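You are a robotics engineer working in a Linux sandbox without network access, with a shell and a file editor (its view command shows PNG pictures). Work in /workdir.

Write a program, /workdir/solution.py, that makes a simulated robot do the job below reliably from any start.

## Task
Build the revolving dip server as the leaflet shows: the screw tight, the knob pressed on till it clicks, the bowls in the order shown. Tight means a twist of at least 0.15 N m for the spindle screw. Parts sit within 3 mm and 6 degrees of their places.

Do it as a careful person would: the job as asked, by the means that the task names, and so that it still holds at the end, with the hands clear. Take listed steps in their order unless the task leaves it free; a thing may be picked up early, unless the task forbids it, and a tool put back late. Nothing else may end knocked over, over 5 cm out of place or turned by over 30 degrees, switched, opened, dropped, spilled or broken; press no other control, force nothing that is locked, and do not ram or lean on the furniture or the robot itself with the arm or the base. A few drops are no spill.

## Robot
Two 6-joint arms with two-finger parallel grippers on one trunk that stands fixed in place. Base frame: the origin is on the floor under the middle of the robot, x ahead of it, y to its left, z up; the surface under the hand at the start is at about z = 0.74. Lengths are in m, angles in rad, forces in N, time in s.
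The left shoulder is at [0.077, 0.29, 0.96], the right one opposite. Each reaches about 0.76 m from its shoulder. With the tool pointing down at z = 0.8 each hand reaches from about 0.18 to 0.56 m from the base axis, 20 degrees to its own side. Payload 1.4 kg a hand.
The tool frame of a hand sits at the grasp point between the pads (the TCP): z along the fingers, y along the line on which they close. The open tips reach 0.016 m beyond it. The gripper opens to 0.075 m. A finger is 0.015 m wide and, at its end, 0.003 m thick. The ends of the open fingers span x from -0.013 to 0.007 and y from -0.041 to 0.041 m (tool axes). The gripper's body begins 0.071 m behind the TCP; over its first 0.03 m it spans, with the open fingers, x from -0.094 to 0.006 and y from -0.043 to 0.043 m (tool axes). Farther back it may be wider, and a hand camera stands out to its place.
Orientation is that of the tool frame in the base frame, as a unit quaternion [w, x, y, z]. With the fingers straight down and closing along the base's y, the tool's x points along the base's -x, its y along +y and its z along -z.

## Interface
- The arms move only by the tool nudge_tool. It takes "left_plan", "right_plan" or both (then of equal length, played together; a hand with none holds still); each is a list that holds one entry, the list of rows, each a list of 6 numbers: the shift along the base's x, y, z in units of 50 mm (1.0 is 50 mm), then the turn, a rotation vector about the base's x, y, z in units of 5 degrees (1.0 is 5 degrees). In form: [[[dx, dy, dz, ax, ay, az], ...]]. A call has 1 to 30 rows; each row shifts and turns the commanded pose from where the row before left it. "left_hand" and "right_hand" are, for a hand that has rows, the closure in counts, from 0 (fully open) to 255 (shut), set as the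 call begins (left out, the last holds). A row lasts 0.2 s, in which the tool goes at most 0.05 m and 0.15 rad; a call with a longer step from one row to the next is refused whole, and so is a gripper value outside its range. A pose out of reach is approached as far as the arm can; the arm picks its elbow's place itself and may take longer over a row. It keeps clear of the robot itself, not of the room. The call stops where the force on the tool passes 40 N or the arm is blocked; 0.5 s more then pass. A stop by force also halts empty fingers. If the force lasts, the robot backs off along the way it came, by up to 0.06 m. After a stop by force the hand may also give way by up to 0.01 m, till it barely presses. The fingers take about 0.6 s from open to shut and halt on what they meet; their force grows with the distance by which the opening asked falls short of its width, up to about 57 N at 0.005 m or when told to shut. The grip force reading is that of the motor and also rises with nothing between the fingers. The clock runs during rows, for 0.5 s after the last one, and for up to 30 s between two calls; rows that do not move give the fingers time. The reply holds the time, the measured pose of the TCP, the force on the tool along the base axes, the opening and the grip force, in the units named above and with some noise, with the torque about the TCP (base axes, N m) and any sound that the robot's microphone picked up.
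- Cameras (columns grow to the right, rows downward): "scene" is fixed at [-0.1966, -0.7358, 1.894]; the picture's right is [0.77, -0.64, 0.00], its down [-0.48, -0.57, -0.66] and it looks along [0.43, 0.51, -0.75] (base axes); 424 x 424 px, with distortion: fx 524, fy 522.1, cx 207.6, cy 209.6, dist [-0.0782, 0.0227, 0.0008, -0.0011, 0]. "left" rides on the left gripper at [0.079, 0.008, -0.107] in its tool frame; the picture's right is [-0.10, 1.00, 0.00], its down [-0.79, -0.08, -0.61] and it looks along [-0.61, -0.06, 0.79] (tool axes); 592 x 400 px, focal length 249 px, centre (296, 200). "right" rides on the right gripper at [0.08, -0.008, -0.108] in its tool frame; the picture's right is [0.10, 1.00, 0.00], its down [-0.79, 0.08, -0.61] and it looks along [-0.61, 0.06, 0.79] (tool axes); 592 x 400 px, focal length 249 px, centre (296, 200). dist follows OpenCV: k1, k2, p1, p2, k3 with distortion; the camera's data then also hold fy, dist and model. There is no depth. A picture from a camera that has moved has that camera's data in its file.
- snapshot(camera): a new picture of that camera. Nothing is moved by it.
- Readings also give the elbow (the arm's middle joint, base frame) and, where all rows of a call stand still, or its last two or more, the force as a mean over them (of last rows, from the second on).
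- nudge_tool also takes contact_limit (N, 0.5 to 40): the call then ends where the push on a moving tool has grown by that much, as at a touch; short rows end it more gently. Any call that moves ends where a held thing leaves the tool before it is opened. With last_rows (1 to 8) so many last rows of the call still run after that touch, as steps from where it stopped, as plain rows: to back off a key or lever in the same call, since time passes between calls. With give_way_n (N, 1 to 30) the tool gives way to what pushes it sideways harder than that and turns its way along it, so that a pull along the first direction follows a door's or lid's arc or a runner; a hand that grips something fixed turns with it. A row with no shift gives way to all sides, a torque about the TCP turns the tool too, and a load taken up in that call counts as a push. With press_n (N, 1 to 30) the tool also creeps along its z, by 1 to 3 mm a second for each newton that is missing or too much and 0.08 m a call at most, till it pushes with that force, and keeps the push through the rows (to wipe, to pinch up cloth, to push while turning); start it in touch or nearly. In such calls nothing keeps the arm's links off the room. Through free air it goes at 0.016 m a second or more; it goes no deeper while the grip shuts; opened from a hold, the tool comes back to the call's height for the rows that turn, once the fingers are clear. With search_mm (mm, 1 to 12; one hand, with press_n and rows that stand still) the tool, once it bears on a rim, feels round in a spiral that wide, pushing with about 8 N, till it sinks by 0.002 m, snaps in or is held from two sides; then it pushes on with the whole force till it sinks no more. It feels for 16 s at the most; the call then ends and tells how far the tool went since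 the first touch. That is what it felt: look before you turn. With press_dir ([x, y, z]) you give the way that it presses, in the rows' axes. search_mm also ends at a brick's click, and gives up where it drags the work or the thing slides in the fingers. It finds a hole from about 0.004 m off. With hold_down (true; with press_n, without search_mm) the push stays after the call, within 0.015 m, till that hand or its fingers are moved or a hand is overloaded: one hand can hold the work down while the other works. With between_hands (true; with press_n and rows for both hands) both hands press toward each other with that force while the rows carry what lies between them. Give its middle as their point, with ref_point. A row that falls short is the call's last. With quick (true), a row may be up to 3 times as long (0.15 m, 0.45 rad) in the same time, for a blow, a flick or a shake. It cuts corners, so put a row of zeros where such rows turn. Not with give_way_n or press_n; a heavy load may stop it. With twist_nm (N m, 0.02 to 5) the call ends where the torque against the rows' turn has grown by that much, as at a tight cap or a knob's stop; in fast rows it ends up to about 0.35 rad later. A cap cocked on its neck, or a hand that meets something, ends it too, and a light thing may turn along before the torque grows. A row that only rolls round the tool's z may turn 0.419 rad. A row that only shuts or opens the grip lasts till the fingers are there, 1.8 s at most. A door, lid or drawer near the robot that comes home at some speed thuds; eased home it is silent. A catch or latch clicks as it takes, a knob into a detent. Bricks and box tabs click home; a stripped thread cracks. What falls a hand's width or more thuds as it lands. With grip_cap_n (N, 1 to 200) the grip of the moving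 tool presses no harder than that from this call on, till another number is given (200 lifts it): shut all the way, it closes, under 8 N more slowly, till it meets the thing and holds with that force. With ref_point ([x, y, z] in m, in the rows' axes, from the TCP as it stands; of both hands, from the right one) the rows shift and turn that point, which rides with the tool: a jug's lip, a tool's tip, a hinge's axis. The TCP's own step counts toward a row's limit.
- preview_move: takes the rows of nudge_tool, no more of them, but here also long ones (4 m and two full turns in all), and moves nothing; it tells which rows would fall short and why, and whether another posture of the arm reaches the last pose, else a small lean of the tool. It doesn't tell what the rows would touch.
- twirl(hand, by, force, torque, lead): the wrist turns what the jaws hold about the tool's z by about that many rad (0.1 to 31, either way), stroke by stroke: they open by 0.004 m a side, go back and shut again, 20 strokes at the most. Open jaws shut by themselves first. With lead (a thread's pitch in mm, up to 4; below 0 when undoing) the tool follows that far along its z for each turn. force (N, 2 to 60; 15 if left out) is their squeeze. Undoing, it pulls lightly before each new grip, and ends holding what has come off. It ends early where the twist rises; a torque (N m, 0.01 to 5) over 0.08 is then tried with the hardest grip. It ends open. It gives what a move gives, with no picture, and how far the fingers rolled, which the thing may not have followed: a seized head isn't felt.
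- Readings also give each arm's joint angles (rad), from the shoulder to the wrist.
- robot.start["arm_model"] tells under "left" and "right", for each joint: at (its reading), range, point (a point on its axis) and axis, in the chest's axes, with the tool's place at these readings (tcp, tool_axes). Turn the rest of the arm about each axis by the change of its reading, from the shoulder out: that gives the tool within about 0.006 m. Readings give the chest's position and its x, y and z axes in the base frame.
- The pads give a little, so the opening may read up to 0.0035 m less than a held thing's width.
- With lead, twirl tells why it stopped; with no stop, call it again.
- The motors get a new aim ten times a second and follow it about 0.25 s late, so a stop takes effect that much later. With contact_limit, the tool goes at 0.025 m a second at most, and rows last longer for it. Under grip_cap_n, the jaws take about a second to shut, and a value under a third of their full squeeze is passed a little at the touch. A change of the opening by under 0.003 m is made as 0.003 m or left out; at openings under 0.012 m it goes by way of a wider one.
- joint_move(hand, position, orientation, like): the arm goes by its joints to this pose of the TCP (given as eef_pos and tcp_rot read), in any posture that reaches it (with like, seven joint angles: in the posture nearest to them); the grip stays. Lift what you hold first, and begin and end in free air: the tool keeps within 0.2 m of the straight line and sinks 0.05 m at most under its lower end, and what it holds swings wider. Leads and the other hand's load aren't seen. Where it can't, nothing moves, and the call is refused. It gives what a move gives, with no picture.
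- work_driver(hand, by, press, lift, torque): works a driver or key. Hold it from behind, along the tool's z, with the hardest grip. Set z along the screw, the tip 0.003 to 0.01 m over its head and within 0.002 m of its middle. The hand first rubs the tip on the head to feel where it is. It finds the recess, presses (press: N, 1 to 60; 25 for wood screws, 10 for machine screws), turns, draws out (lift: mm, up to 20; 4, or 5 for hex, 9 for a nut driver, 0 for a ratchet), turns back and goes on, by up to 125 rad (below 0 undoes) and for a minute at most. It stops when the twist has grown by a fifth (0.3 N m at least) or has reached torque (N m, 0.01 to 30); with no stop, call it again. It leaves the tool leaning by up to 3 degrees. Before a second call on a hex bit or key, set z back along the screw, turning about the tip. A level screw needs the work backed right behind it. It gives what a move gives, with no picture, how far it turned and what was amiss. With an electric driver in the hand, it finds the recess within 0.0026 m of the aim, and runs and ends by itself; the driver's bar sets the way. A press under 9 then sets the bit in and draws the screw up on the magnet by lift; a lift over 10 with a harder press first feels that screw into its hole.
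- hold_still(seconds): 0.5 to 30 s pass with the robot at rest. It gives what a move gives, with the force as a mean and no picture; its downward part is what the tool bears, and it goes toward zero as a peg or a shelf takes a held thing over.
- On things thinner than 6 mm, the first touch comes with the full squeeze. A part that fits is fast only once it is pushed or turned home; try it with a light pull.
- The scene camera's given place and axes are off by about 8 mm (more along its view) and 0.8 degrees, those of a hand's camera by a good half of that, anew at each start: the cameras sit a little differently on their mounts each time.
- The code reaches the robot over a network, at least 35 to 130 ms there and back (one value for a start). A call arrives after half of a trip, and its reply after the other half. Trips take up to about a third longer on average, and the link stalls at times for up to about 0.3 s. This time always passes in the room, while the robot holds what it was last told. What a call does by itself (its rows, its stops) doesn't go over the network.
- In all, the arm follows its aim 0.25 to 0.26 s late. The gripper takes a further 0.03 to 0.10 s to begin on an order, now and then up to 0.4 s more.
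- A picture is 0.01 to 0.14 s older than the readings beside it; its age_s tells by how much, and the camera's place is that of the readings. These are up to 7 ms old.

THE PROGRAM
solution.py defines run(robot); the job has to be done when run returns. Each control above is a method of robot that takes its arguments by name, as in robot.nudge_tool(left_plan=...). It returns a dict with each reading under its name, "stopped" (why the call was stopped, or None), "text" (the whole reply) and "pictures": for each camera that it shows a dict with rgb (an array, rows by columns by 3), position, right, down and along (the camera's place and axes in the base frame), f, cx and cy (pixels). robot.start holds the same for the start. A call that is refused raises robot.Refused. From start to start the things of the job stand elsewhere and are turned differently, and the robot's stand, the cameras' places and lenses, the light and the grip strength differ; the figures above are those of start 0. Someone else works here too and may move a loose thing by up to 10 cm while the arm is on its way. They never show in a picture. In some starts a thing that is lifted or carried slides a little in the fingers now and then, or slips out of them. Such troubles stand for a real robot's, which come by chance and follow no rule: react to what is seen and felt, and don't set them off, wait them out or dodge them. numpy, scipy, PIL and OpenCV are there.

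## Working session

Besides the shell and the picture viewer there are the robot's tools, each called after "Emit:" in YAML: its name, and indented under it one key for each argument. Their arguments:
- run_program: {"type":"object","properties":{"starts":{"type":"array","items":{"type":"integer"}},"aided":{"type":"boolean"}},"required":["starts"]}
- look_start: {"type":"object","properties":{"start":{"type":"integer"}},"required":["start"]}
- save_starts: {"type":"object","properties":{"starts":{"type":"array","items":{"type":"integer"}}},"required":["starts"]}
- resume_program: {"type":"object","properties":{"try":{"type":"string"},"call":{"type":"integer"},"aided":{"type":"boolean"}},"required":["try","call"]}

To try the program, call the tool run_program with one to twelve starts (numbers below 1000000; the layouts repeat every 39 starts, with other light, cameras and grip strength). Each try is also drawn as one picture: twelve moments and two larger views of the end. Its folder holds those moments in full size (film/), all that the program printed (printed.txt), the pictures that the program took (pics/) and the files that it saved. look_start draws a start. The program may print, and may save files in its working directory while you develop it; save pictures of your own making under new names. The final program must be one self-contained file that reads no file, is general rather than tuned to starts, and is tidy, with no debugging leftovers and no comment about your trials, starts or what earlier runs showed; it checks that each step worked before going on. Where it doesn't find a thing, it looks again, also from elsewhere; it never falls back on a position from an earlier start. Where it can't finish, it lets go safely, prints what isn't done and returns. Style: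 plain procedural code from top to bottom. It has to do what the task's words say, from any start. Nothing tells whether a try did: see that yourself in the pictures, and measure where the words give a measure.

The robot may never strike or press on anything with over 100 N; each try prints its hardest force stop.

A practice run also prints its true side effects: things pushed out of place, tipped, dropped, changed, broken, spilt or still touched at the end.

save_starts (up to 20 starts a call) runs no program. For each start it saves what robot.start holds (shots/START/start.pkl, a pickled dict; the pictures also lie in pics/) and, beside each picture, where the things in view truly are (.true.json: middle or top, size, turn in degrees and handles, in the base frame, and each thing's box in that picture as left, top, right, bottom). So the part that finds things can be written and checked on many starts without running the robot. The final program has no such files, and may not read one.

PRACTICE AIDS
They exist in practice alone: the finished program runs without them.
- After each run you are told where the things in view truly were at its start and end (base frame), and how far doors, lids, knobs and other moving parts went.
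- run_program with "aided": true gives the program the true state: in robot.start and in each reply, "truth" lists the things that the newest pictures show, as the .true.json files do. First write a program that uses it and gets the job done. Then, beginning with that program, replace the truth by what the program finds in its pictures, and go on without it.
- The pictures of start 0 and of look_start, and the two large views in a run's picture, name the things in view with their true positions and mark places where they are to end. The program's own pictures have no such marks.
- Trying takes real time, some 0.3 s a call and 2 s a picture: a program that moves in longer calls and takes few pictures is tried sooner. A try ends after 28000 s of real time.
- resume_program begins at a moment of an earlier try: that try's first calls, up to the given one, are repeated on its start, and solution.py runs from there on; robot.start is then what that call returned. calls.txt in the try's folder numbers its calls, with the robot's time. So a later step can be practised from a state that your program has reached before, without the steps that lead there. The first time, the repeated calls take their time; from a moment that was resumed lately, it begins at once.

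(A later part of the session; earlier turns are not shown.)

```bash
cd /workdir && cat src/e_find.py
```

```text
# ---------------------------------------------------------------- finding the parts

def turned(bodies, rings=(), polarity=0):
    """A shape from measures in mm; its rings are centred: (radius, height, polarity, behind)."""
    return Bag(bodies=[[(r / 1000, z / 1000) for r, z in body] for body in bodies], polarity=polarity,
               rings=[(0, 0, r / 1000, z / 1000, sign, behind) for r, z, sign, behind in rings])


RECESSES = [0.080 * heading(-k * 0.4 * np.pi) for k in range(5)]
TOP_FACE = 0.0135
TOP = turned([], [(115, 1000 * TOP_FACE, 0, False), (23.9, 17.7, 0, False), (11.2, 31, 1, False)])
TOP.rings += [(p[0], p[1], 0.0214, TOP_FACE, 0, False) for p in RECESSES]

# tiers: radius and height of the cylinders that hold a part.
# rests: the ways it can lie, as the lean of its axis in degrees and the height of its foot's middle.
# width, grip, force: the jaws' gap on it, where on its axis they take it (upright, lying), and how hard.
# seat, entry: height of its foot over the base's when it is fitted, and how far it goes in.
# topple: the slant in degrees from which it falls back on its foot.
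KINDS = {
    "glide": Bag(count=6, colour="white", tiers=[(0.0109, 0.021)], rests=[(0, 0), (90, 0.0109)],
                 width=0.0218, grip=(0.0145, 0.0083), force=25, seat=0.0135, entry=0.0075, topple=30,
                 shape=turned([[(10.9, 0), (10.9, 16.6)]], [(5.4, 17.05, 1, False)])),
    "bush": Bag(count=1, colour="brass", tiers=[(0.0108, 0.046)], rests=[(0, 0), (90, 0.0108)],
                width=0.0216, grip=(0.0335, 0.036), force=30, seat=0.021, entry=0.043, topple=10,
                shape=turned([[(10.8, 0), (10.8, 45.8)]], [(7.05, 45.8, 1, False), (7.05, 0, 1, False)])),
    "top": Bag(count=1, tiers=[(0.115, TOP_FACE), (0.024, 0.018), (0.018, 0.0325)],
               width=0.036, grip=(0.027,), force=200, seat=0.035, entry=0.0325, topple=0, shape=TOP),
    "washer": Bag(count=1, colour="white", tiers=[(0.0148, 0.009)], rests=[(0, 0.006), (0, 0)],
                  width=0.0292, grip=(0.009,), force=25, seat=0.065, entry=0.0025, topple=0,
                  shape=turned([[(14.6, 8.9), (14.6, 9)]], [(4, 9, 1, False)])),
    "screw": Bag(count=1, colour="steel", tiers=[(0.0064, 0.026)], rests=[(0, 0), (79, 0.0029)],
                 width=0.0124, grip=(0.025, 0.022), force=25, seat=0.063, entry=0.011, topple=-1,
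                 shape=turned([[(6.2, 18.2), (6.2, 26)], [(1.5, 0), (3.45, 1.5), (3.45, 18.2)]], polarity=1)),
    "knob": Bag(count=1, colour="brown", tiers=[(0.024, 0.0425)], rests=[(0, 0)],
                width=0.0476, grip=(0.0235,), force=200, seat=0.054, entry=0.028, topple=0,
                shape=turned([[(23.8, 0), (23.8, 31), (20.5, 36), (14, 40), (4, 42.5)]], polarity=1)),
    "bowl": Bag(count=5, colour="wood", tiers=[(0.027, 0.030)], rests=[(0, 0)],
                width=0.053, grip=(0.0215,), force=20, seat=0.0445, entry=0.004, topple=0,
                shape=turned([[(19.4, 0), (23.4, 8), (26.3, 19), (26.6, 30)]], [(23.5, 30, 1, False)])),
}
for spec in KINDS.values():
    spec.radius, spec.height = spec.tiers[0][0], spec.tiers[-1][1]
    spec.hull = np.vstack([circle(r, z, 24) for r, height in spec.tiers for z in (0, height)])

# the bowls' woods in the leaflet's order, clockwise from above, with their pinkness and warmth
WOODS = {"padauk": (0.27, 0.41), "oak": (-0.025, 0.375), "purpleheart": (0.28, 0.13),
         "cherry": (0.10, 0.36), "walnut": (0.10, 0.25)}


def hues(view):
    """Pinkness, warmth and brightness of each pixel, as logarithms."""
    red, green, blue = np.moveaxis(np.log(cv2.GaussianBlur(view.rgb.astype(np.float32), (0, 0), 0.9) + 4), 2, 0)
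    return (red + blue) / 2 - green, (red - blue) / 2, green


def learn_tint(hand, views):
    """Takes the boards' colour in this hand's camera as the measure for all other colours."""
    found = []
    for view in views:
        pink, warm, light = hues(view)
        board = (pink < -0.03) & (pink > -0.16) & (abs(warm - 0.02) < 0.1) & (light > 4.5) & (view.hidden == 0)
        found.append(np.c_[pink[board], warm[board]])
    W.arm[hand].tint = np.median(np.vstack(found), 0)


def colours(view):
    """Masks of the pixels that have each material's colour."""
    if not hasattr(view, "masks"):
        pink, warm, light = hues(view)
        pink, warm = pink - W.arm[view.hand].tint[0], warm - W.arm[view.hand].tint[1]
        board = (abs(warm) < 0.1) & (abs(pink + 0.02) < 0.048)
        table = (abs(warm - 0.2) < 0.1) & (abs(pink - 0.002) < 0.047)
        red, green, blue = np.moveaxis(cv2.blur(view.rgb, (3, 3)).astype(int), 2, 0)
        glare = np.maximum(red, green) > 228
        table |= glare & (red > green + 2) & (blue < red - 30) & (blue > 130)
        ground = ((board | table) & (view.hidden == 0) & (light > 4.0)).astype(np.float32)
        light = light - (cv2.blur(light * ground, (71, 71)) + 0.05) / (cv2.blur(ground, (71, 71)) + 0.01)
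        brass = (pink < -0.11) & (warm > 0.25)
        masks = dict(board=board & (light > -0.8) & ~glare, table=table & (light > -0.8), glare=glare,
                     bare=(board | table) & (light > -0.8), brass=brass, blue=warm < -0.22,
                     white=(abs(warm) < 0.11) & (pink > 0.028) & (light > -0.65) & ~table,
                     steel=(abs(warm) < 0.11) & ((light < -0.45) | (pink > 0.03)),
                     brown=(abs(pink - 0.115) < 0.07) & (abs(warm - 0.19) < 0.11),
                     wood=((pink > 0.05) & (warm > 0.07) | (warm > 0.29) | (light < -1.2)) & (pink > -0.14) & ~table)
        view.masks = {name: mask.astype(np.float32) for name, mask in masks.items()}
    return view.masks


def layer(view, name, z):
    """A colour mask laid out on the table's grid at a height, and where the camera sees that grid."""
    grid = np.stack(np.broadcast_arrays(GRID_X[:, None], GRID_Y[None, :], z), -1)
    uv = project(view, grid)
    seen = visible(view, uv) & (np.linalg.norm(grid - view.eye[0], axis=2) < 1.9 * (view.eye[0][2] - z))
    return sample(colours(view)[name], uv) * seen, seen


def resting(kind, middle, ground, rest, yaw):
    """Pose of a part that rests on the ground with its middle over a point."""
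    R = rz(yaw) @ ry(rest[0] * DEG)
    return at_height(middle - R[:, 2] * KINDS[kind].height / 2, ground + rest[1]), R


def middle_of(part):
    return part.p + part.R[:, 2] * KINDS[part.kind].height / 2


def lies(part):
    return part.R[2, 2] < 0.7


def colour_match(view, kind, pose, shifts):
    """For each shift of a part, how well its colour fills its outline and ends there."""
    shape = KINDS[kind].shape
    points, normal, _ = outline(view, Bag(bodies=shape.bodies, rings=[], polarity=0), pose)
    if len(points) < 10:
        return np.zeros(len(shifts))
    mask = colours(view)[KINDS[kind].colour]
    uv = project(view, points + shifts[:, None])
    step = normal * (0.5 + 0.002 * view.f / ((pose[0] - view.eye[0]) @ view.eye[1][:, 2]))
    inside = uv - step * max(1, KINDS[kind].radius / 0.01)
    return ((sample(mask, inside) - sample(mask, uv + step)) * visible(view, uv)).mean(1)


def settle(view, kind, poses, span):
    """The best fit of a part near any of some poses; its merit tells how sure that is."""
    shape, shifts = KINDS[kind].shape, lattice(span, max(0.001, span / 5))
    match = np.array([colour_match(view, kind, pose, shifts) + 2 * edge_match(view, shape, pose, shifts) for pose in poses])
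    i, j = np.unravel_index(match.argmax(), match.shape)
    found = fit(view, shape, (poses[i][0] + shifts[j], poses[i][1]), [0.003, 0.003, 0.001, 0.01, 0.01, 0.15], (3, 2, 1.5))
    found.kind, found.view = kind, view
    found.merit = (found.score + colour_match(view, kind, (found.p, found.R), np.zeros((1, 3)))[0]) / 2
    return found


def peaks(values, least, gap):
    """Places on the table's grid where values are highest within a gap."""
    places, values = [], values.copy()
    while values.max() > least and len(places) < 14:
        i, j = np.unravel_index(values.argmax(), values.shape)
        places.append(np.array([GRID_X[i], GRID_Y[j], 0.0]))
        cv2.circle(values, (int(j), int(i)), int(gap / CELL), 0, -1)
    return places


def identify(view, kind, spot, span):
    """The part of a kind that a picture shows near a point, in the rest that fits best."""
    spec, trials, heights = KINDS[kind], [], support()
    for rest in spec.rests:
        ground = float(cell(heights, spot + circle(0 if rest[0] else 0.7 * spec.radius, 0, 8)).max())
        middle = on_plane(view, project(view, spot), ground + rest[1] + np.cos(rest[0] * DEG) * spec.height / 2)
        yaws = np.arange(0, 360 if kind == "screw" else 180, 20) * DEG if rest[0] else [0]
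        trials.append(settle(view, kind, [resting(kind, middle, ground, rest, a) for a in yaws], span))
    return max(trials, key=lambda found: found.merit)


def detect(view, kind, region):
    """All likely parts of a kind that a picture shows within a region of the table's grid."""
    spec = KINDS[kind]
    level = np.maximum(support(), MAT) + (0.005 if kind == "screw" else spec.height / 2)
    mask, radius = layer(view, spec.colour, level)[0], spec.radius / CELL
    blobs = average(mask, disc(radius)) - 0.7 * average(mask, disc(2.2 * radius + 2, 1.6 * radius + 1))
    return [identify(view, kind, at_height(spot, cell(level, spot)), 0.004 + spec.height / 5)
            for spot in peaks(blobs * region, 0.3, 1.7 * spec.radius + 0.004)]


def share(views, name, z):
    """In what share of the pictures each cell of the table's grid has a colour."""
    masks, seen = zip(*[layer(view, name, z) for view in views])
    return sum(masks) / np.maximum(sum(seen), 1)


def map_table(views):
    """Maps the two boards, the bare patches and the blue key."""
    area = (abs(GRID_X[:, None] - W.middle[0]) < 0.32) & (abs(GRID_Y - W.middle[1]) < 0.62)
    board = share(views, "board", MAT) / (1.05 - share(views, "glare", MAT))
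    W.ground = np.full(board.shape, TABLE, np.float32)
    for side in (-1, 1):
        cells = grown(grown((board > 0.6) & area & (side * (GRID_Y - W.middle[1]) > 0), -0.0075), 0.0075)
        count, labels, stats, _ = cv2.connectedComponentsWithStats(cells.astype(np.uint8))
        if count > 1:
            largest = labels == 1 + stats[1:, 4].argmax()
            touching = np.unique(labels[cells & grown(grown(largest, 0.06), 0.06)])
            corners = cv2.boxPoints(cv2.minAreaRect(cv2.findNonZero(np.isin(labels, touching).astype(np.uint8))))
            cv2.fillConvexPoly(W.ground, np.round(corners).astype(np.int32), MAT)
    W.bare = np.where(W.ground > TABLE + 0.001, board > 0.4, share(views, "bare", TABLE) > 0.45) & area
    W.key = grown(grown((share(views, "blue", 0.837) > 0.5) & area, -0.004), 0.008)
    W.region = grown(grown(grown(W.bare, -0.005), 0.045), -0.03) | (W.ground > TABLE + 0.001)


def gather(kind, views, region, gap):
    """Parts of a kind on which the pictures agree, the surest first."""
    found = [f for view in views for f in detect(view, kind, region) if f.merit > 0.5 and f.count >= 12]
    parts = []
    while found:
        best = max(found, key=lambda f: f.merit * min(f.count, 30))
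        group = [f for f in found if apart(middle_of(f), middle_of(best)) < gap]
        found = [f for f in found if apart(middle_of(f), middle_of(best)) >= gap]
        votes = [sum((g.merit - 0.45) * g.count for g in group if abs(g.R[2, 2] - f.R[2, 2]) < 0.1) for f in group]
        same = [f for f, vote in zip(group, votes) if vote == max(votes)]
        best = max(same, key=lambda f: f.merit * f.count)
        merits = sorted([f.merit for f in group] + [0.5], reverse=True)
        parts.append(Bag(kind=kind, wood=None, p=best.p, R=best.R, merit=(merits[0] + merits[1]) / 2, seen=same))
    return sorted(parts, key=lambda part: -part.merit)


def take_stock(views, gap, sought=None):
    """The loose parts; where two claim the same place, the surer one has it. The sought kind may lie on the server."""
    wanted = {kind: spec.count - sum(seat.kind == kind for seat in W.fitted) for kind, spec in KINDS.items()}
    server = near(W.base, 0.115 if is_fitted("top") else 0.1)
    face = server.copy()
    for part in fitted_parts():
        if part.kind != "top" and not (part.kind == "glide" and is_fitted("top")):
            face &= ~near(part.p, KINDS[part.kind].radius + 0.006)
    found = [part for kind in KINDS if wanted[kind] and kind != "top"
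             for part in gather(kind, views, np.where(server, face & (kind == sought), W.region), gap)]
    parts = []
    for part in sorted(found, key=lambda part: -part.merit):
        room = all(apart(middle_of(part), middle_of(other)) > 0.8 * (KINDS[part.kind].radius + KINDS[other.kind].radius)
                   for other in parts)
        if room and part.merit > 0.58 and sum(other.kind == part.kind for other in parts) < wanted[part.kind]:
            parts.append(part)
    return parts + (find_top(views) if wanted["top"] else [])


def name_woods(bowls):
    """Gives each loose bowl the wood, of those not yet fitted, that its colour suits."""
    names, tones = [name for name in WOODS if not any(seat.wood == name for seat in W.fitted)], []
    for bowl in bowls:
        pixels = []
        for found in bowl.seen:
            uv = project(found.view, found.p + np.vstack([circle(r, 0.03) for r in (0.008, 0.015, 0.022)]))
            values = sample(np.dstack(hues(found.view)), uv)[visible(found.view, uv)]
            pixels += [v[:2] - W.arm[found.view.hand].tint for v in values if v[2] >= np.median(values[:, 2])]
        tones.append(np.median(pixels, 0))
    misfit = np.array([[norm(tone - WOODS[name]) ** 2 for name in names] for tone in tones]).reshape(-1, len(names) or 1)
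    for i, j in zip(*linear_sum_assignment(misfit)):
        bowls[i].wood = names[j]
        note('wood', names[j], tones[i], bowls[i].p)  #D


def note_landmarks(parts):
    """Upright parts that several pictures show tie those pictures together."""
    for part in parts:
        if part.kind in ("glide", "bowl") and not lies(part):
            seen, height = [f for f in part.seen if f.merit > 0.68 and f.count > 20], 0.8 * KINDS[part.kind].height
            rays = [(f.view, f.view.eye[1].T @ (f.p + height * UP - f.view.eye[0]), part.p[2] + height) for f in seen]
            W.landmarks += [rays] * (len(rays) > 1)


def fit_top(view, p, span):
    """Full pose of the round top as this picture has it, or None."""
    rim = Bag(bodies=[], rings=TOP.rings[:3], polarity=0)
    shifts = lattice(span, 0.002)
    p = p + shifts[edge_match(view, rim, (p, np.eye(3)), shifts).argmax()]
    shifts, yaws = lattice(0.004, 0.002), np.arange(0, 72, 2) * DEG
    match = np.array([edge_match(view, TOP, (p, rz(a)), shifts) for a in yaws])
    i, j = np.unravel_index(match.argmax(), match.shape)
    found = fit(view, TOP, (p + shifts[j], rz(yaws[i])), [0.006, 0.006, 0.004, 0.02, 0.02, 0.05])
    return found if found.score > 0.42 and found.count > 70 else None


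def find_top(views):
    """The top, as a list of one part or none: a pale disc on a board."""
    pale = share(views, "table", MAT + TOP_FACE)
    match = average(pale, disc(44)) - 0.6 * average(pale, disc(52, 48))
    for spot in peaks(match * grown(W.ground > TABLE + 0.001, 0.02), 0.35, 0.05)[:3]:
        fits = [found for found in (fit_top(view, at_height(spot, MAT), 0.024) for view in views) if found]
        if fits:
            best = max(fits, key=lambda found: found.count * found.score)
            return [Bag(kind="top", wood=None, p=at_height(best.p, MAT), R=best.R)]
    return []
```

```bash
cd /workdir && cat src/f_plan.py src/g_act.py
```

```text
# ---------------------------------------------------------------- the server and what stands in the way

def seat_for(kind, offset=(0, 0), wood=None):
    return Bag(kind=kind, wood=wood, offset=at_height(offset, KINDS[kind].seat))


def place_of(seat):
    return W.base + rz(W.base_yaw) @ seat.offset


def is_fitted(kind, offset=(0, 0)):
    return any(seat.kind == kind and apart(seat.offset, offset) < 0.01 for seat in W.fitted)


def fitted_parts():
    return [Bag(kind=seat.kind, p=place_of(seat), R=np.eye(3)) for seat in W.fitted]


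def server_shape():
    """The edges that the server shows as far as it is built."""
    if is_fitted("top"):
        rings = [ring for ring in TOP.rings if not is_fitted("bowl", ring[:2]) and ring[2] > 0.012 * is_fitted("washer")]
        lifted = [(x, y, radius, z + KINDS["top"].seat, sign, behind) for x, y, radius, z, sign, behind in rings]
        return Bag(bodies=[], rings=lifted, polarity=0)
    rings = [(*ring[:2], 0.0109, 0.0301, -1, False) if is_fitted("glide", ring[:2]) else ring for ring in BASE_POCKETS.rings]
    rings.append((0, 0, 0.00705, 0.0668, 1, False) if is_fitted("bush") else BASE.rings[-1])
    return Bag(bodies=BASE.bodies, rings=rings, polarity=1)


def in_hand(hand, tool):
    """The part that a hand holds, as it stands at a pose of the tool."""
    held = W.arm[hand].held
    return Bag(kind=held.kind, wood=held.wood, p=tool[0] + tool[1] @ held.p, R=tool[1] @ held.R)


def behind(view, parts):
    """The view with all that some parts cover left out."""
    cover = np.zeros_like(view.hidden)
    for part in parts:
        uv = project(view, part.p + KINDS[part.kind].hull @ part.R.T)
        cv2.fillConvexPoly(cover, cv2.convexHull(np.round(np.clip(uv, -2000, 2000)).astype(np.int32)), 1)
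    return Bag(**{**vars(view), "hidden": view.hidden | cv2.dilate(cover, np.ones((5, 5), np.uint8))})


def fit_server(view, span=0.008, swing=6):
    """Full pose of the server as this picture has it, or None; the search goes over a span and a swing in degrees."""
    shape, place = server_shape(), W.base
    covers = [part for part in fitted_parts() if part.kind in ("knob", "bowl")]
    view = behind(view, covers + ([in_hand(view.hand, view.grip)] if W.arm[view.hand].held else []))
    if span > 0.01:
        rim = Bag(bodies=shape.bodies, rings=shape.rings[:is_fitted("top")], polarity=shape.polarity)
        shifts = lattice(span, 0.003)
        place = place + shifts[edge_match(view, rim, (place, np.eye(3)), shifts).argmax()]
    shifts, yaws = lattice(min(span, 0.008), 0.0016), W.base_yaw + np.arange(-swing, swing + 1, 1.5) * DEG
    match = np.array([edge_match(view, shape, (place, rz(a)), shifts) for a in yaws])
    i, j = np.unravel_index(match.argmax(), match.shape)
    found = fit(view, shape, (place + shifts[j], rz(yaws[i])), [0.003, 0.003, 0.003, 0.012, 0.012, 0.03])
    note('   server %.2f %d' % (found.score, found.count), ((found.p - W.base) * 1e3).round(1), turn_vector(found.R @ rz(-W.base_yaw)).round(3), (found.spread[:3] * 1e3).round(1))  #D
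    if found.score < 0.5 or found.count < 50:
        return None
    W.base, W.base_yaw = at_height(found.p, TABLE), W.base_yaw + turn_vector(found.R @ rz(-W.base_yaw))[2]
    return found


def support():
    """Map of the heights at which a loose part can rest."""
    radius, face = (0.115, KINDS["top"].seat + TOP_FACE) if is_fitted("top") else (0.1, BASE_FACE)
    return np.where(near(W.base, radius), TABLE + face, W.ground)


def relief_of(part):
    """Map of a part's heights."""
    spec = KINDS[part.kind]
    if lies(part):
        cells = sum(near(part.p + s * part.R[:, 2], spec.radius) for s in np.linspace(0.004, spec.height - 0.004, 5))
        return (cells > 0) * (middle_of(part)[2] + spec.radius)
    return np.max([near(part.p, radius) * (part.p[2] + height) for radius, height in spec.tiers], 0)


def relief(without=None):
    """Map of the heights of all solid things; what is not known counts as tall."""
    if W.ground is None:
        return np.full((len(GRID_X), len(GRID_Y)), 0.85)
    unknown = ~grown(W.region, 0.02) & (GRID_X[:, None] > W.middle[0] + 0.16)
    heights = np.maximum(np.maximum(support(), 0.847 * (W.key | unknown)), near(W.base, 0.007) * (TABLE + SPINDLE_TOP))
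    for part in fitted_parts() + W.loose:
        if part is not without:
            heights = np.maximum(heights, relief_of(part))
    return heights


# ---------------------------------------------------------------- choosing hand and attitude

TILT_STEP = 5 * DEG
TILTS, YAWS = np.arange(-7, 14) * TILT_STEP, np.arange(24) * 15 * DEG
PLAY = 0.014  # how much wider than a part the jaws open


def pad(R):
    """The point between the fingertips, in tool axes, that meets a part's axis; the lowest corner is 5.5 mm under it."""
    up = R[2]
    x, corner = 0.0005 - 0.004 * up[0], 0.0058 if up[0] < 0 else -0.0048
    return np.array([x, 0, 0.0158]) + up * (0.0055 - (x - corner) * up[0])


def weigh_obstacles(without=None):
    """Readies the maps against which attitudes are judged, each with the cost of reaching into it."""
    solid = relief(without)
    rough = np.maximum(solid, 0.76 * (W.clutter & ~(near(middle_of(without), 0.02) if without else False)))
    W.obstacles = [(spread(solid, 0.0025), np.inf), (spread(rough, 0.0025), 15), (spread(rough, 0.0075), 5),
                   (spread(rough, 0.0125), 1.5)]
    W.costs = {}


def stance_cost(hand, point, width, yaw, tilt):
    """How awkward it is to have the fingertips at a point in this attitude."""
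    veer, R = wrap(yaw - bearing(hand, point)), attitude(yaw, tilt)
    if abs(veer) > 106 * DEG:
        return np.inf
    p = point - R @ pad(R)
    body = p + hand_points(width + PLAY) @ R.T
    crowding = sum(cost for heights, cost in W.obstacles if (cell(heights, body) > body[:, 2]).any())
    if crowding == np.inf or body[:, 0].min() < 0.1:
        return np.inf
    room = min(slack(hand, p, R), slack(hand, p + 0.035 * UP, R))
    stretch = max(0, 1.25 - true_angles(hand, p + 0.02 * UP, R)[2])
    return np.inf if room < 0 else ((tilt / (20 * DEG)) ** 2 + (veer / (70 * DEG)) ** 2 + (stretch / 0.2) ** 2
                                    + (max(0, 0.12 - room) / 0.05) ** 2 + crowding)


def stances(hand, point, width, yaws=YAWS):
    """For each of the tilts, the least cost of a stance at a point and the yaw that has it."""
    keys = [(hand, tuple(point.round(4)), width, round(yaw / DEG) % 360) for yaw in yaws]
    for key, yaw in zip(keys, yaws):
        if key not in W.costs:
            W.costs[key] = [stance_cost(hand, point, width, yaw, tilt) for tilt in TILTS]
    table = np.array([W.costs[key] for key in keys])
    return table.min(0), np.asarray(yaws)[table.argmin(0)]


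def flipped(part):
    return Bag(**{**vars(part), "p": part.p + part.R[:, 2] * KINDS[part.kind].height, "R": part.R @ rx(np.pi)})


def grasps(part):
    """The ways to take a part: where along its axis, with what gap and yaws, and the steps of tilt that set it upright.

    A lying part can also be taken by its two ends, but only to lay it down elsewhere.
    """
    spec = KINDS[part.kind]
    if not lies(part):
        return [Bag(part=part, along=spec.grip[0], width=spec.width, yaws=YAWS, steps=0)]
    ways = [Bag(part=part, along=spec.height / 2, width=spec.height, yaws=[lean_of(part.R)[1] + yaw], steps=None)
            for yaw in (np.pi / 2, -np.pi / 2)]
    for end in [part] + [flipped(part)] * (part.kind == "bush"):
        lean, toward = lean_of(end.R)
        ways += [Bag(part=end, along=spec.grip[1], width=spec.width, yaws=[toward + yaw], steps=sign * round(lean / TILT_STEP))
                 for yaw, sign in ((0, 1), (np.pi, -1))]
    return ways


def grasp_point(part, grasp):
    return part.p + part.R[:, 2] * grasp.along + 0.001 * UP * (grasp.steps is None)


def free_spots(part):
    """Bare places near the server with room to put a part down."""
    spec = KINDS[part.kind]
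    free = W.bare & (relief(part) < W.ground + 0.001) & (spread(W.ground, 0.003) == spread(W.ground, -0.003))
    room = elbow_room(free) - max(spec.radius, 0.8 * spec.height * lies(part))
    reach = np.min([abs(np.hypot(GRID_X[:, None] - shoulder(hand)[0], GRID_Y - shoulder(hand)[1]) - 0.38) for hand in SIDE], 0)
    worth = 1 + np.minimum(room, 0.04) - 0.1 * np.hypot(GRID_X[:, None] - W.base[0], GRID_Y - W.base[1])
    return [at_height(spot, cell(W.ground, spot)) for spot in peaks(worth * (room > 0.012) * (reach < 0.15), 0, 0.06)]


def plan(part, seat, spots=(), relay=True):
    """The first move of the cheapest way from a part to its seat: straight there, or by way of one of the spots."""
    spec, best, goals = KINDS[part.kind], Bag(cost=np.inf), []
    for spot in spots:
        if spec.topple >= 0:
            goal = Bag(kind=part.kind, p=spot, R=np.eye(3))
            goals.append((goal, 6 + plan(goal, seat).cost))
        for yaw in YAWS if relay and lies(part) else []:
            R = rz(yaw) @ ry(spec.rests[1][0] * DEG)
            goal = Bag(kind=part.kind, p=at_height(spot - spec.grip[1] * R[:, 2], spot[2] + spec.rests[1][1]), R=R)
            goals.append((goal, 6 + min(plan(goal, seat, [spot], False).cost, 90)))
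    for hand, grasp in ((hand, grasp) for hand in SIDE for grasp in grasps(part) if grasp.steps is not None or relay and spots):
        costs, yaws = stances(hand, grasp_point(grasp.part, grasp), grasp.width, grasp.yaws)
        if not np.isfinite(costs).any():
            continue
        options = []
        if grasp.steps is not None:
            options.append((None, 0, grasp.steps, stances(hand, place_of(seat) + grasp.along * UP, grasp.width)))
        for goal, onward in goals:
            if lies(goal):
                yaw = grasp.yaws[0] + lean_of(goal.R)[1] - lean_of(grasp.part.R)[1]
                options.append((goal, onward + 8 * (grasp.steps is None), 0,
                                stances(hand, grasp_point(goal, grasp), grasp.width, [yaw])))
            elif grasp.steps is not None:
                options += [(goal, onward + 8 * (5 * short / max(spec.topple, 1)) ** 2, grasp.steps - short * np.sign(grasp.steps),
                             stances(hand, grasp_point(goal, grasp), grasp.width))
                            for short in range(1 + spec.topple // 5 * lies(part))]
        for goal, extra, steps, (put_costs, put_yaws) in options:
            total = extra + costs + np.r_[costs + np.inf, put_costs, costs + np.inf][len(TILTS) + steps:][:len(TILTS)]
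            i = total.argmin()
            if total[i] < best.cost:
                best = Bag(cost=total[i], hand=hand, grasp=grasp, take=attitude(yaws[i], TILTS[i]), goal=goal,
                           put=attitude(put_yaws[i + steps], TILTS[i + steps]))
    return best


def best_move(parts, seat):
    """Chooses among parts that would do for a seat, and how to move the chosen one; None if there is no way."""
    moves = []
    for by_spots in (False, True):
        for part in parts if min([move.cost for move in moves] + [np.inf]) > 17 else []:
            weigh_obstacles(part)
            moves.append(Bag(loose=part, **vars(plan(part, seat, free_spots(part) if by_spots else ()))))
    best = min(moves, key=lambda move: move.cost)
    return best if best.cost < np.inf else None


# ---------------------------------------------------------------- taking a part and putting it in

# where a part is tried next, in mm along and across the camera's view, if it has not gone in
RETRIES = [(0, 0), (0, 0), (1.5, 0), (-1.5, 0), (0, 1.5), (0, -1.5), (3, 0), (-3, 0)]


def find_server(hand):
    """Looks for the server from above, over a wide span."""
    for distance, veer in ((0.3, 0), (0.36, 40), (0.36, -40), (0.26, 0)):
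        view = overlook(hand, W.base + 0.03 * UP, distance, veer * DEG + (0.5 * SIDE[hand] if holds(hand, "top") else 0))
        if view and (fit_server(view) or fit_server(view, 0.12, 30 + 6 * is_fitted("top"))):
            return
    raise Unfinished("the server was lost from sight")


def forget(part):
    W.loose = [other for other in W.loose if other is not part]


def holds(hand, kind):
    return bool(W.arm[hand].held) and W.arm[hand].held.kind == kind


def refind(view, part):
    """A closer fit of a loose part, the same way round as before, or None if it isn't there."""
    if part.kind == "top":
        return fit_top(view, part.p, 0.012)
    found = identify(view, part.kind, middle_of(part), 0.011)
    note('   refind %.2f %d' % (found.merit, found.count), ((middle_of(found) - middle_of(part)) * 1e3).round(1), np.degrees(lean_of(found.R)).round())  #D
    if found.merit < 0.55 or found.count < 20:
        return None
    return flipped(found) if part.kind != "screw" and lies(found) and found.R[:, 2] @ part.R[:, 2] < 0 else found


def find_ball(part):
    """Looks along a lying glide and turns its axis, if need be, so that it points to the ball."""
    hand = min(SIDE, key=lambda hand: apart(shoulder(hand), part.p))
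    veer = wrap(lean_of(part.R)[1] - bearing(hand, part.p), np.pi)
    for distance, tilt in ((0.19, 15), (0.23, 10), (0.16, 5)):
        view = overlook(hand, middle_of(part), distance, veer, tilt * DEG)
        found = refind(view, part) if view else None
        if found and lies(found):
            found = flipped(found) if (view.eye[0] - found.p) @ found.R[:, 2] < 0 else found
            light = hues(view)[2]
            ball, face = (sample(light, project(view, found.p + circle(r, z) @ found.R.T))
                          for r, z in ((0.003, 0.018), (0.0085, 0.0166)))
            note('   ball', np.percentile(ball, [10, 50, 90]) - np.median(face))  #D
            found = found if abs(ball - np.median(face)).mean() > 0.2 else flipped(found)
            part.p, part.R, part.ball_seen = found.p, found.R, True
            return True
    return False


def sunk_shape(kind):
    """The shape of a part without what its seat hides."""
    spec = KINDS[kind]
    return Bag(**vars(spec.shape), sunk=spec.entry + 0.0005 if kind in ("glide", "screw", "bowl") else -1)


def fit_held(view, sunk=False):
    """Corrects from a picture how the part sits in the fingers; False if it can't be made out."""
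    held, part = W.arm[view.hand].held, in_hand(view.hand, view.grip)
    shape = sunk_shape(held.kind) if sunk else KINDS[held.kind].shape
    doubt = [0.0012, 0.0012, 0.002] + [0.06 if held.kind in ("bush", "screw", "top") else 0.02] * 3
    shifts = lattice(0.003, 0.001, np.arange(-0.012, 0.0081, 0.001))
    slid = shifts[(edge_match(view, shape, (part.p, part.R), shifts) - 2 * np.linalg.norm(shifts * [2, 2, 1], axis=1)).argmax()]
    same, other = (fit(view, shape, (part.p + shift, part.R), doubt, (3, 2, 2, 1.5)) for shift in (0, slid))
    found = other if other.score > same.score + 0.12 else same
    note('   held %.2f %d' % (found.score, found.count), ((found.p - part.p) * 1e3).round(1), turn_vector(found.R @ part.R.T).round(3), (found.spread[:3] * 1e3).round(1))  #D
    if found.score < 0.45 or found.count < 15:
        return False
    held.p, held.R = view.grip[1].T @ (found.p - view.grip[0]), view.grip[1].T @ found.R
    return True


def open_jaws(hand, width):
    W.arm[hand].held = None
    send(hand, still(2), width + PLAY)


def shut_jaws(hand, width, force):
    """Closes the fingers; True if they stop on something of this width."""
    for _ in range(2):
        if not send(hand, still(3), 0, grip_cap_n=force)["stopped"]:
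            break
    return -0.005 < opening(hand) - width < 0.003


def descend(hand, p, R, clearance):
    """Brings the tool exactly over a pose, then straight down to it."""
    if approach(hand, p + clearance * UP, R, 0.0012):
        lower(hand, tool_pose(hand)[0][2] - p[2])


def pick(move):
    """Takes the part of a move; False if it wasn't as expected, and what is known of it has been corrected."""
    hand, grasp, part, R = move.hand, move.grasp, move.grasp.part, move.take
    spec, point = KINDS[part.kind], grasp_point(part, grasp)
    clearance = relief_of(part).max() - point[2] + 0.01
    hover = point - R @ pad(R) + (clearance + 0.012) * UP
    open_jaws(hand, grasp.width)
    travel(hand, hover + 0.02 * UP, R)
    approach(hand, hover, R, 0.01)
    found = refind(look(hand), part)
    truth('refind', part.kind, found)  #D
    if found is None:
        forget(move.loose)
        return False
    move.loose.p, move.loose.R = found.p, found.R
    swing = wrap(lean_of(found.R)[1] - lean_of(part.R)[1]) if lies(part) else 0.0
    if lies(found) != lies(part) or abs(swing) > 12 * DEG or apart(grasp_point(found, grasp), point) > 0.012:
        return False
    point, R = grasp_point(move.loose, grasp), rz(swing) @ R
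    descend(hand, point - R @ pad(R), R, clearance)
    taken = shut_jaws(hand, grasp.width, spec.force)
    st(hand, 'shut')  #D
    if not taken:
        open_jaws(hand, grasp.width)
        rise(hand, 0.03)
        return False
    p, R = tool_pose(hand)
    point, axes = R.T @ (point - p), R.T @ found.R
    note('   grasp', ((point - pad(R)) * 1e3).round(1))  #D
    axes = turn(np.cross(axes[:, 2], unit(axes[:, 2] * ([0, 1, 0] if grasp.steps is None else [1, 0, 1])))) @ axes
    forget(move.loose)
    W.arm[hand].held = Bag(kind=part.kind, wood=move.loose.wood, p=point * [1, 0, 1] - grasp.along * axes[:, 2], R=axes,
                           width=grasp.width, hull=spec.hull - 0.012 * UP * (part.kind == "top"))
    rise(hand, 0.04 if part.kind == "top" else 0.025)
    fit_held(look(hand))
    truth('lifted', part.kind, in_hand(hand, tool_pose(hand)))  #D
    return True


def let_go(hand):
    """Opens the fingers, and lifts them clear of the part."""
    spec = KINDS[W.arm[hand].held.kind]
    open_jaws(hand, W.arm[hand].held.width)
    rise(hand, spec.height - spec.grip[0] + 0.025)


def put_down(hand, goal, R):
    """Sets the held part on a free spot, where it counts as loose again."""
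    held, ground = W.arm[hand].held, float(cell(W.ground, middle_of(goal)))
    body = (held.p + KINDS[held.kind].hull @ held.R.T) @ R.T
    p = at_height(goal.p - R @ held.p, ground - body[:, 2].min() - 0.001)
    travel(hand, p + 0.04 * UP, R)
    descend(hand, p, R, 0.012)
    part = in_hand(hand, tool_pose(hand))
    let_go(hand)
    W.loose.append(Bag(kind=held.kind, wood=held.wood, p=at_height(part.p, goal.p[2]), R=goal.R, ball_seen=True))


def upright(hand, yaw):
    """The attitude at a yaw in which the held part stands upright."""
    axis = W.arm[hand].held.R[:, 2]
    return attitude(yaw, np.arctan2(-axis[0], -axis[2]))


def sight_seat(hand, seat, sunk=False):
    """Looks from where the hand is; the seat's place, or None if the server isn't seen."""
    view = look(hand)
    fit_held(view, sunk)
    server = fit_server(view) or fit_server(view, 0.02, 15)
    return server and Bag(p=server.p + server.R @ seat.offset)


def come_to_seat(hand, seat, yaw):
    """Carries the held part to where it sees its seat; the seat's place."""
    spec, arm = KINDS[seat.kind], W.arm[hand]
    stand_off = rz(yaw) @ [-0.04, 0.16 * SIDE[hand], 0.035] if seat.kind == "top" else 0.025 * UP
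    for _ in range(3):
        R = upright(hand, yaw)
        p = place_of(seat) + spec.entry * UP - R @ arm.held.p + stand_off
        travel(hand, p + 0.015 * UP, R)
        approach(hand, p, R, 0.005)
        seen = sight_seat(hand, seat)
        if seen:
            return seen.p
        find_server(hand)
    raise Unfinished(f"the seat of the {seat.kind} was not made out")


def insert(hand, seat, yaw):
    """Lowers the held part into its seat, trying round about if it is held up; False if it never went in."""
    spec, held, goal = KINDS[seat.kind], W.arm[hand].held, come_to_seat(hand, seat, yaw)
    if seat.kind == "top":
        R = upright(hand, yaw)
        travel(hand, goal + (spec.entry + 0.035) * UP - R @ held.p, R)
    for along, across in RETRIES:
        for _ in range(3):
            R = upright(hand, yaw)
            aim = goal + rz(yaw) @ [along / 1000, across / 1000, spec.entry + 0.005]
            approach(hand, aim - R @ held.p, R, 0.001)
            seen = sight_seat(hand, seat)
            change, goal = (seen.p - goal, seen.p) if seen else (0, goal)
            part = in_hand(hand, tool_pose(hand))
            truth('hover', seat.kind, part, goal)  #D
            if apart(part.p, aim + change) < 0.0013 and part.R[2, 2] > np.cos(3 * DEG):
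                break
        lower(hand, part.p[2] - goal[2] + 0.002)
        st(hand, 'lowered')  #D
        seen = sight_seat(hand, seat, True)
        miss = in_hand(hand, tool_pose(hand)).p - (seen.p if seen else goal)
        truth('lowered', seat.kind, in_hand(hand, tool_pose(hand)), seen.p if seen else goal)  #D
        if miss[2] < max(0.003, min(0.55 * spec.entry, 0.007)) and norm(miss[:2]) < 0.003:
            return True
        sink(hand, miss[2] - spec.entry - 0.012, 0.008)
    return False


def sits(view, seat):
    """Whether a picture shows a part home in its seat."""
    server = fit_server(view) or fit_server(view, 0.02, 36 if seat.kind == "top" else 15)
    if server is None or seat.kind == "top":
        return server is not None
    p = server.p + server.R @ seat.offset
    found = fit(view, sunk_shape(seat.kind), (p, server.R), [0.001, 0.001, 0.002, 0.03, 0.03, 0.03], (3, 2, 1.5))
    note('   sits %.2f %d' % (found.score, found.count), ((found.p - p) * 1e3).round(1), turn_vector(found.R @ server.R.T).round(3))  #D
    return found.score > 0.45 and apart(found.p, p) < 0.003 and abs(found.p[2] - p[2]) < 0.004
```

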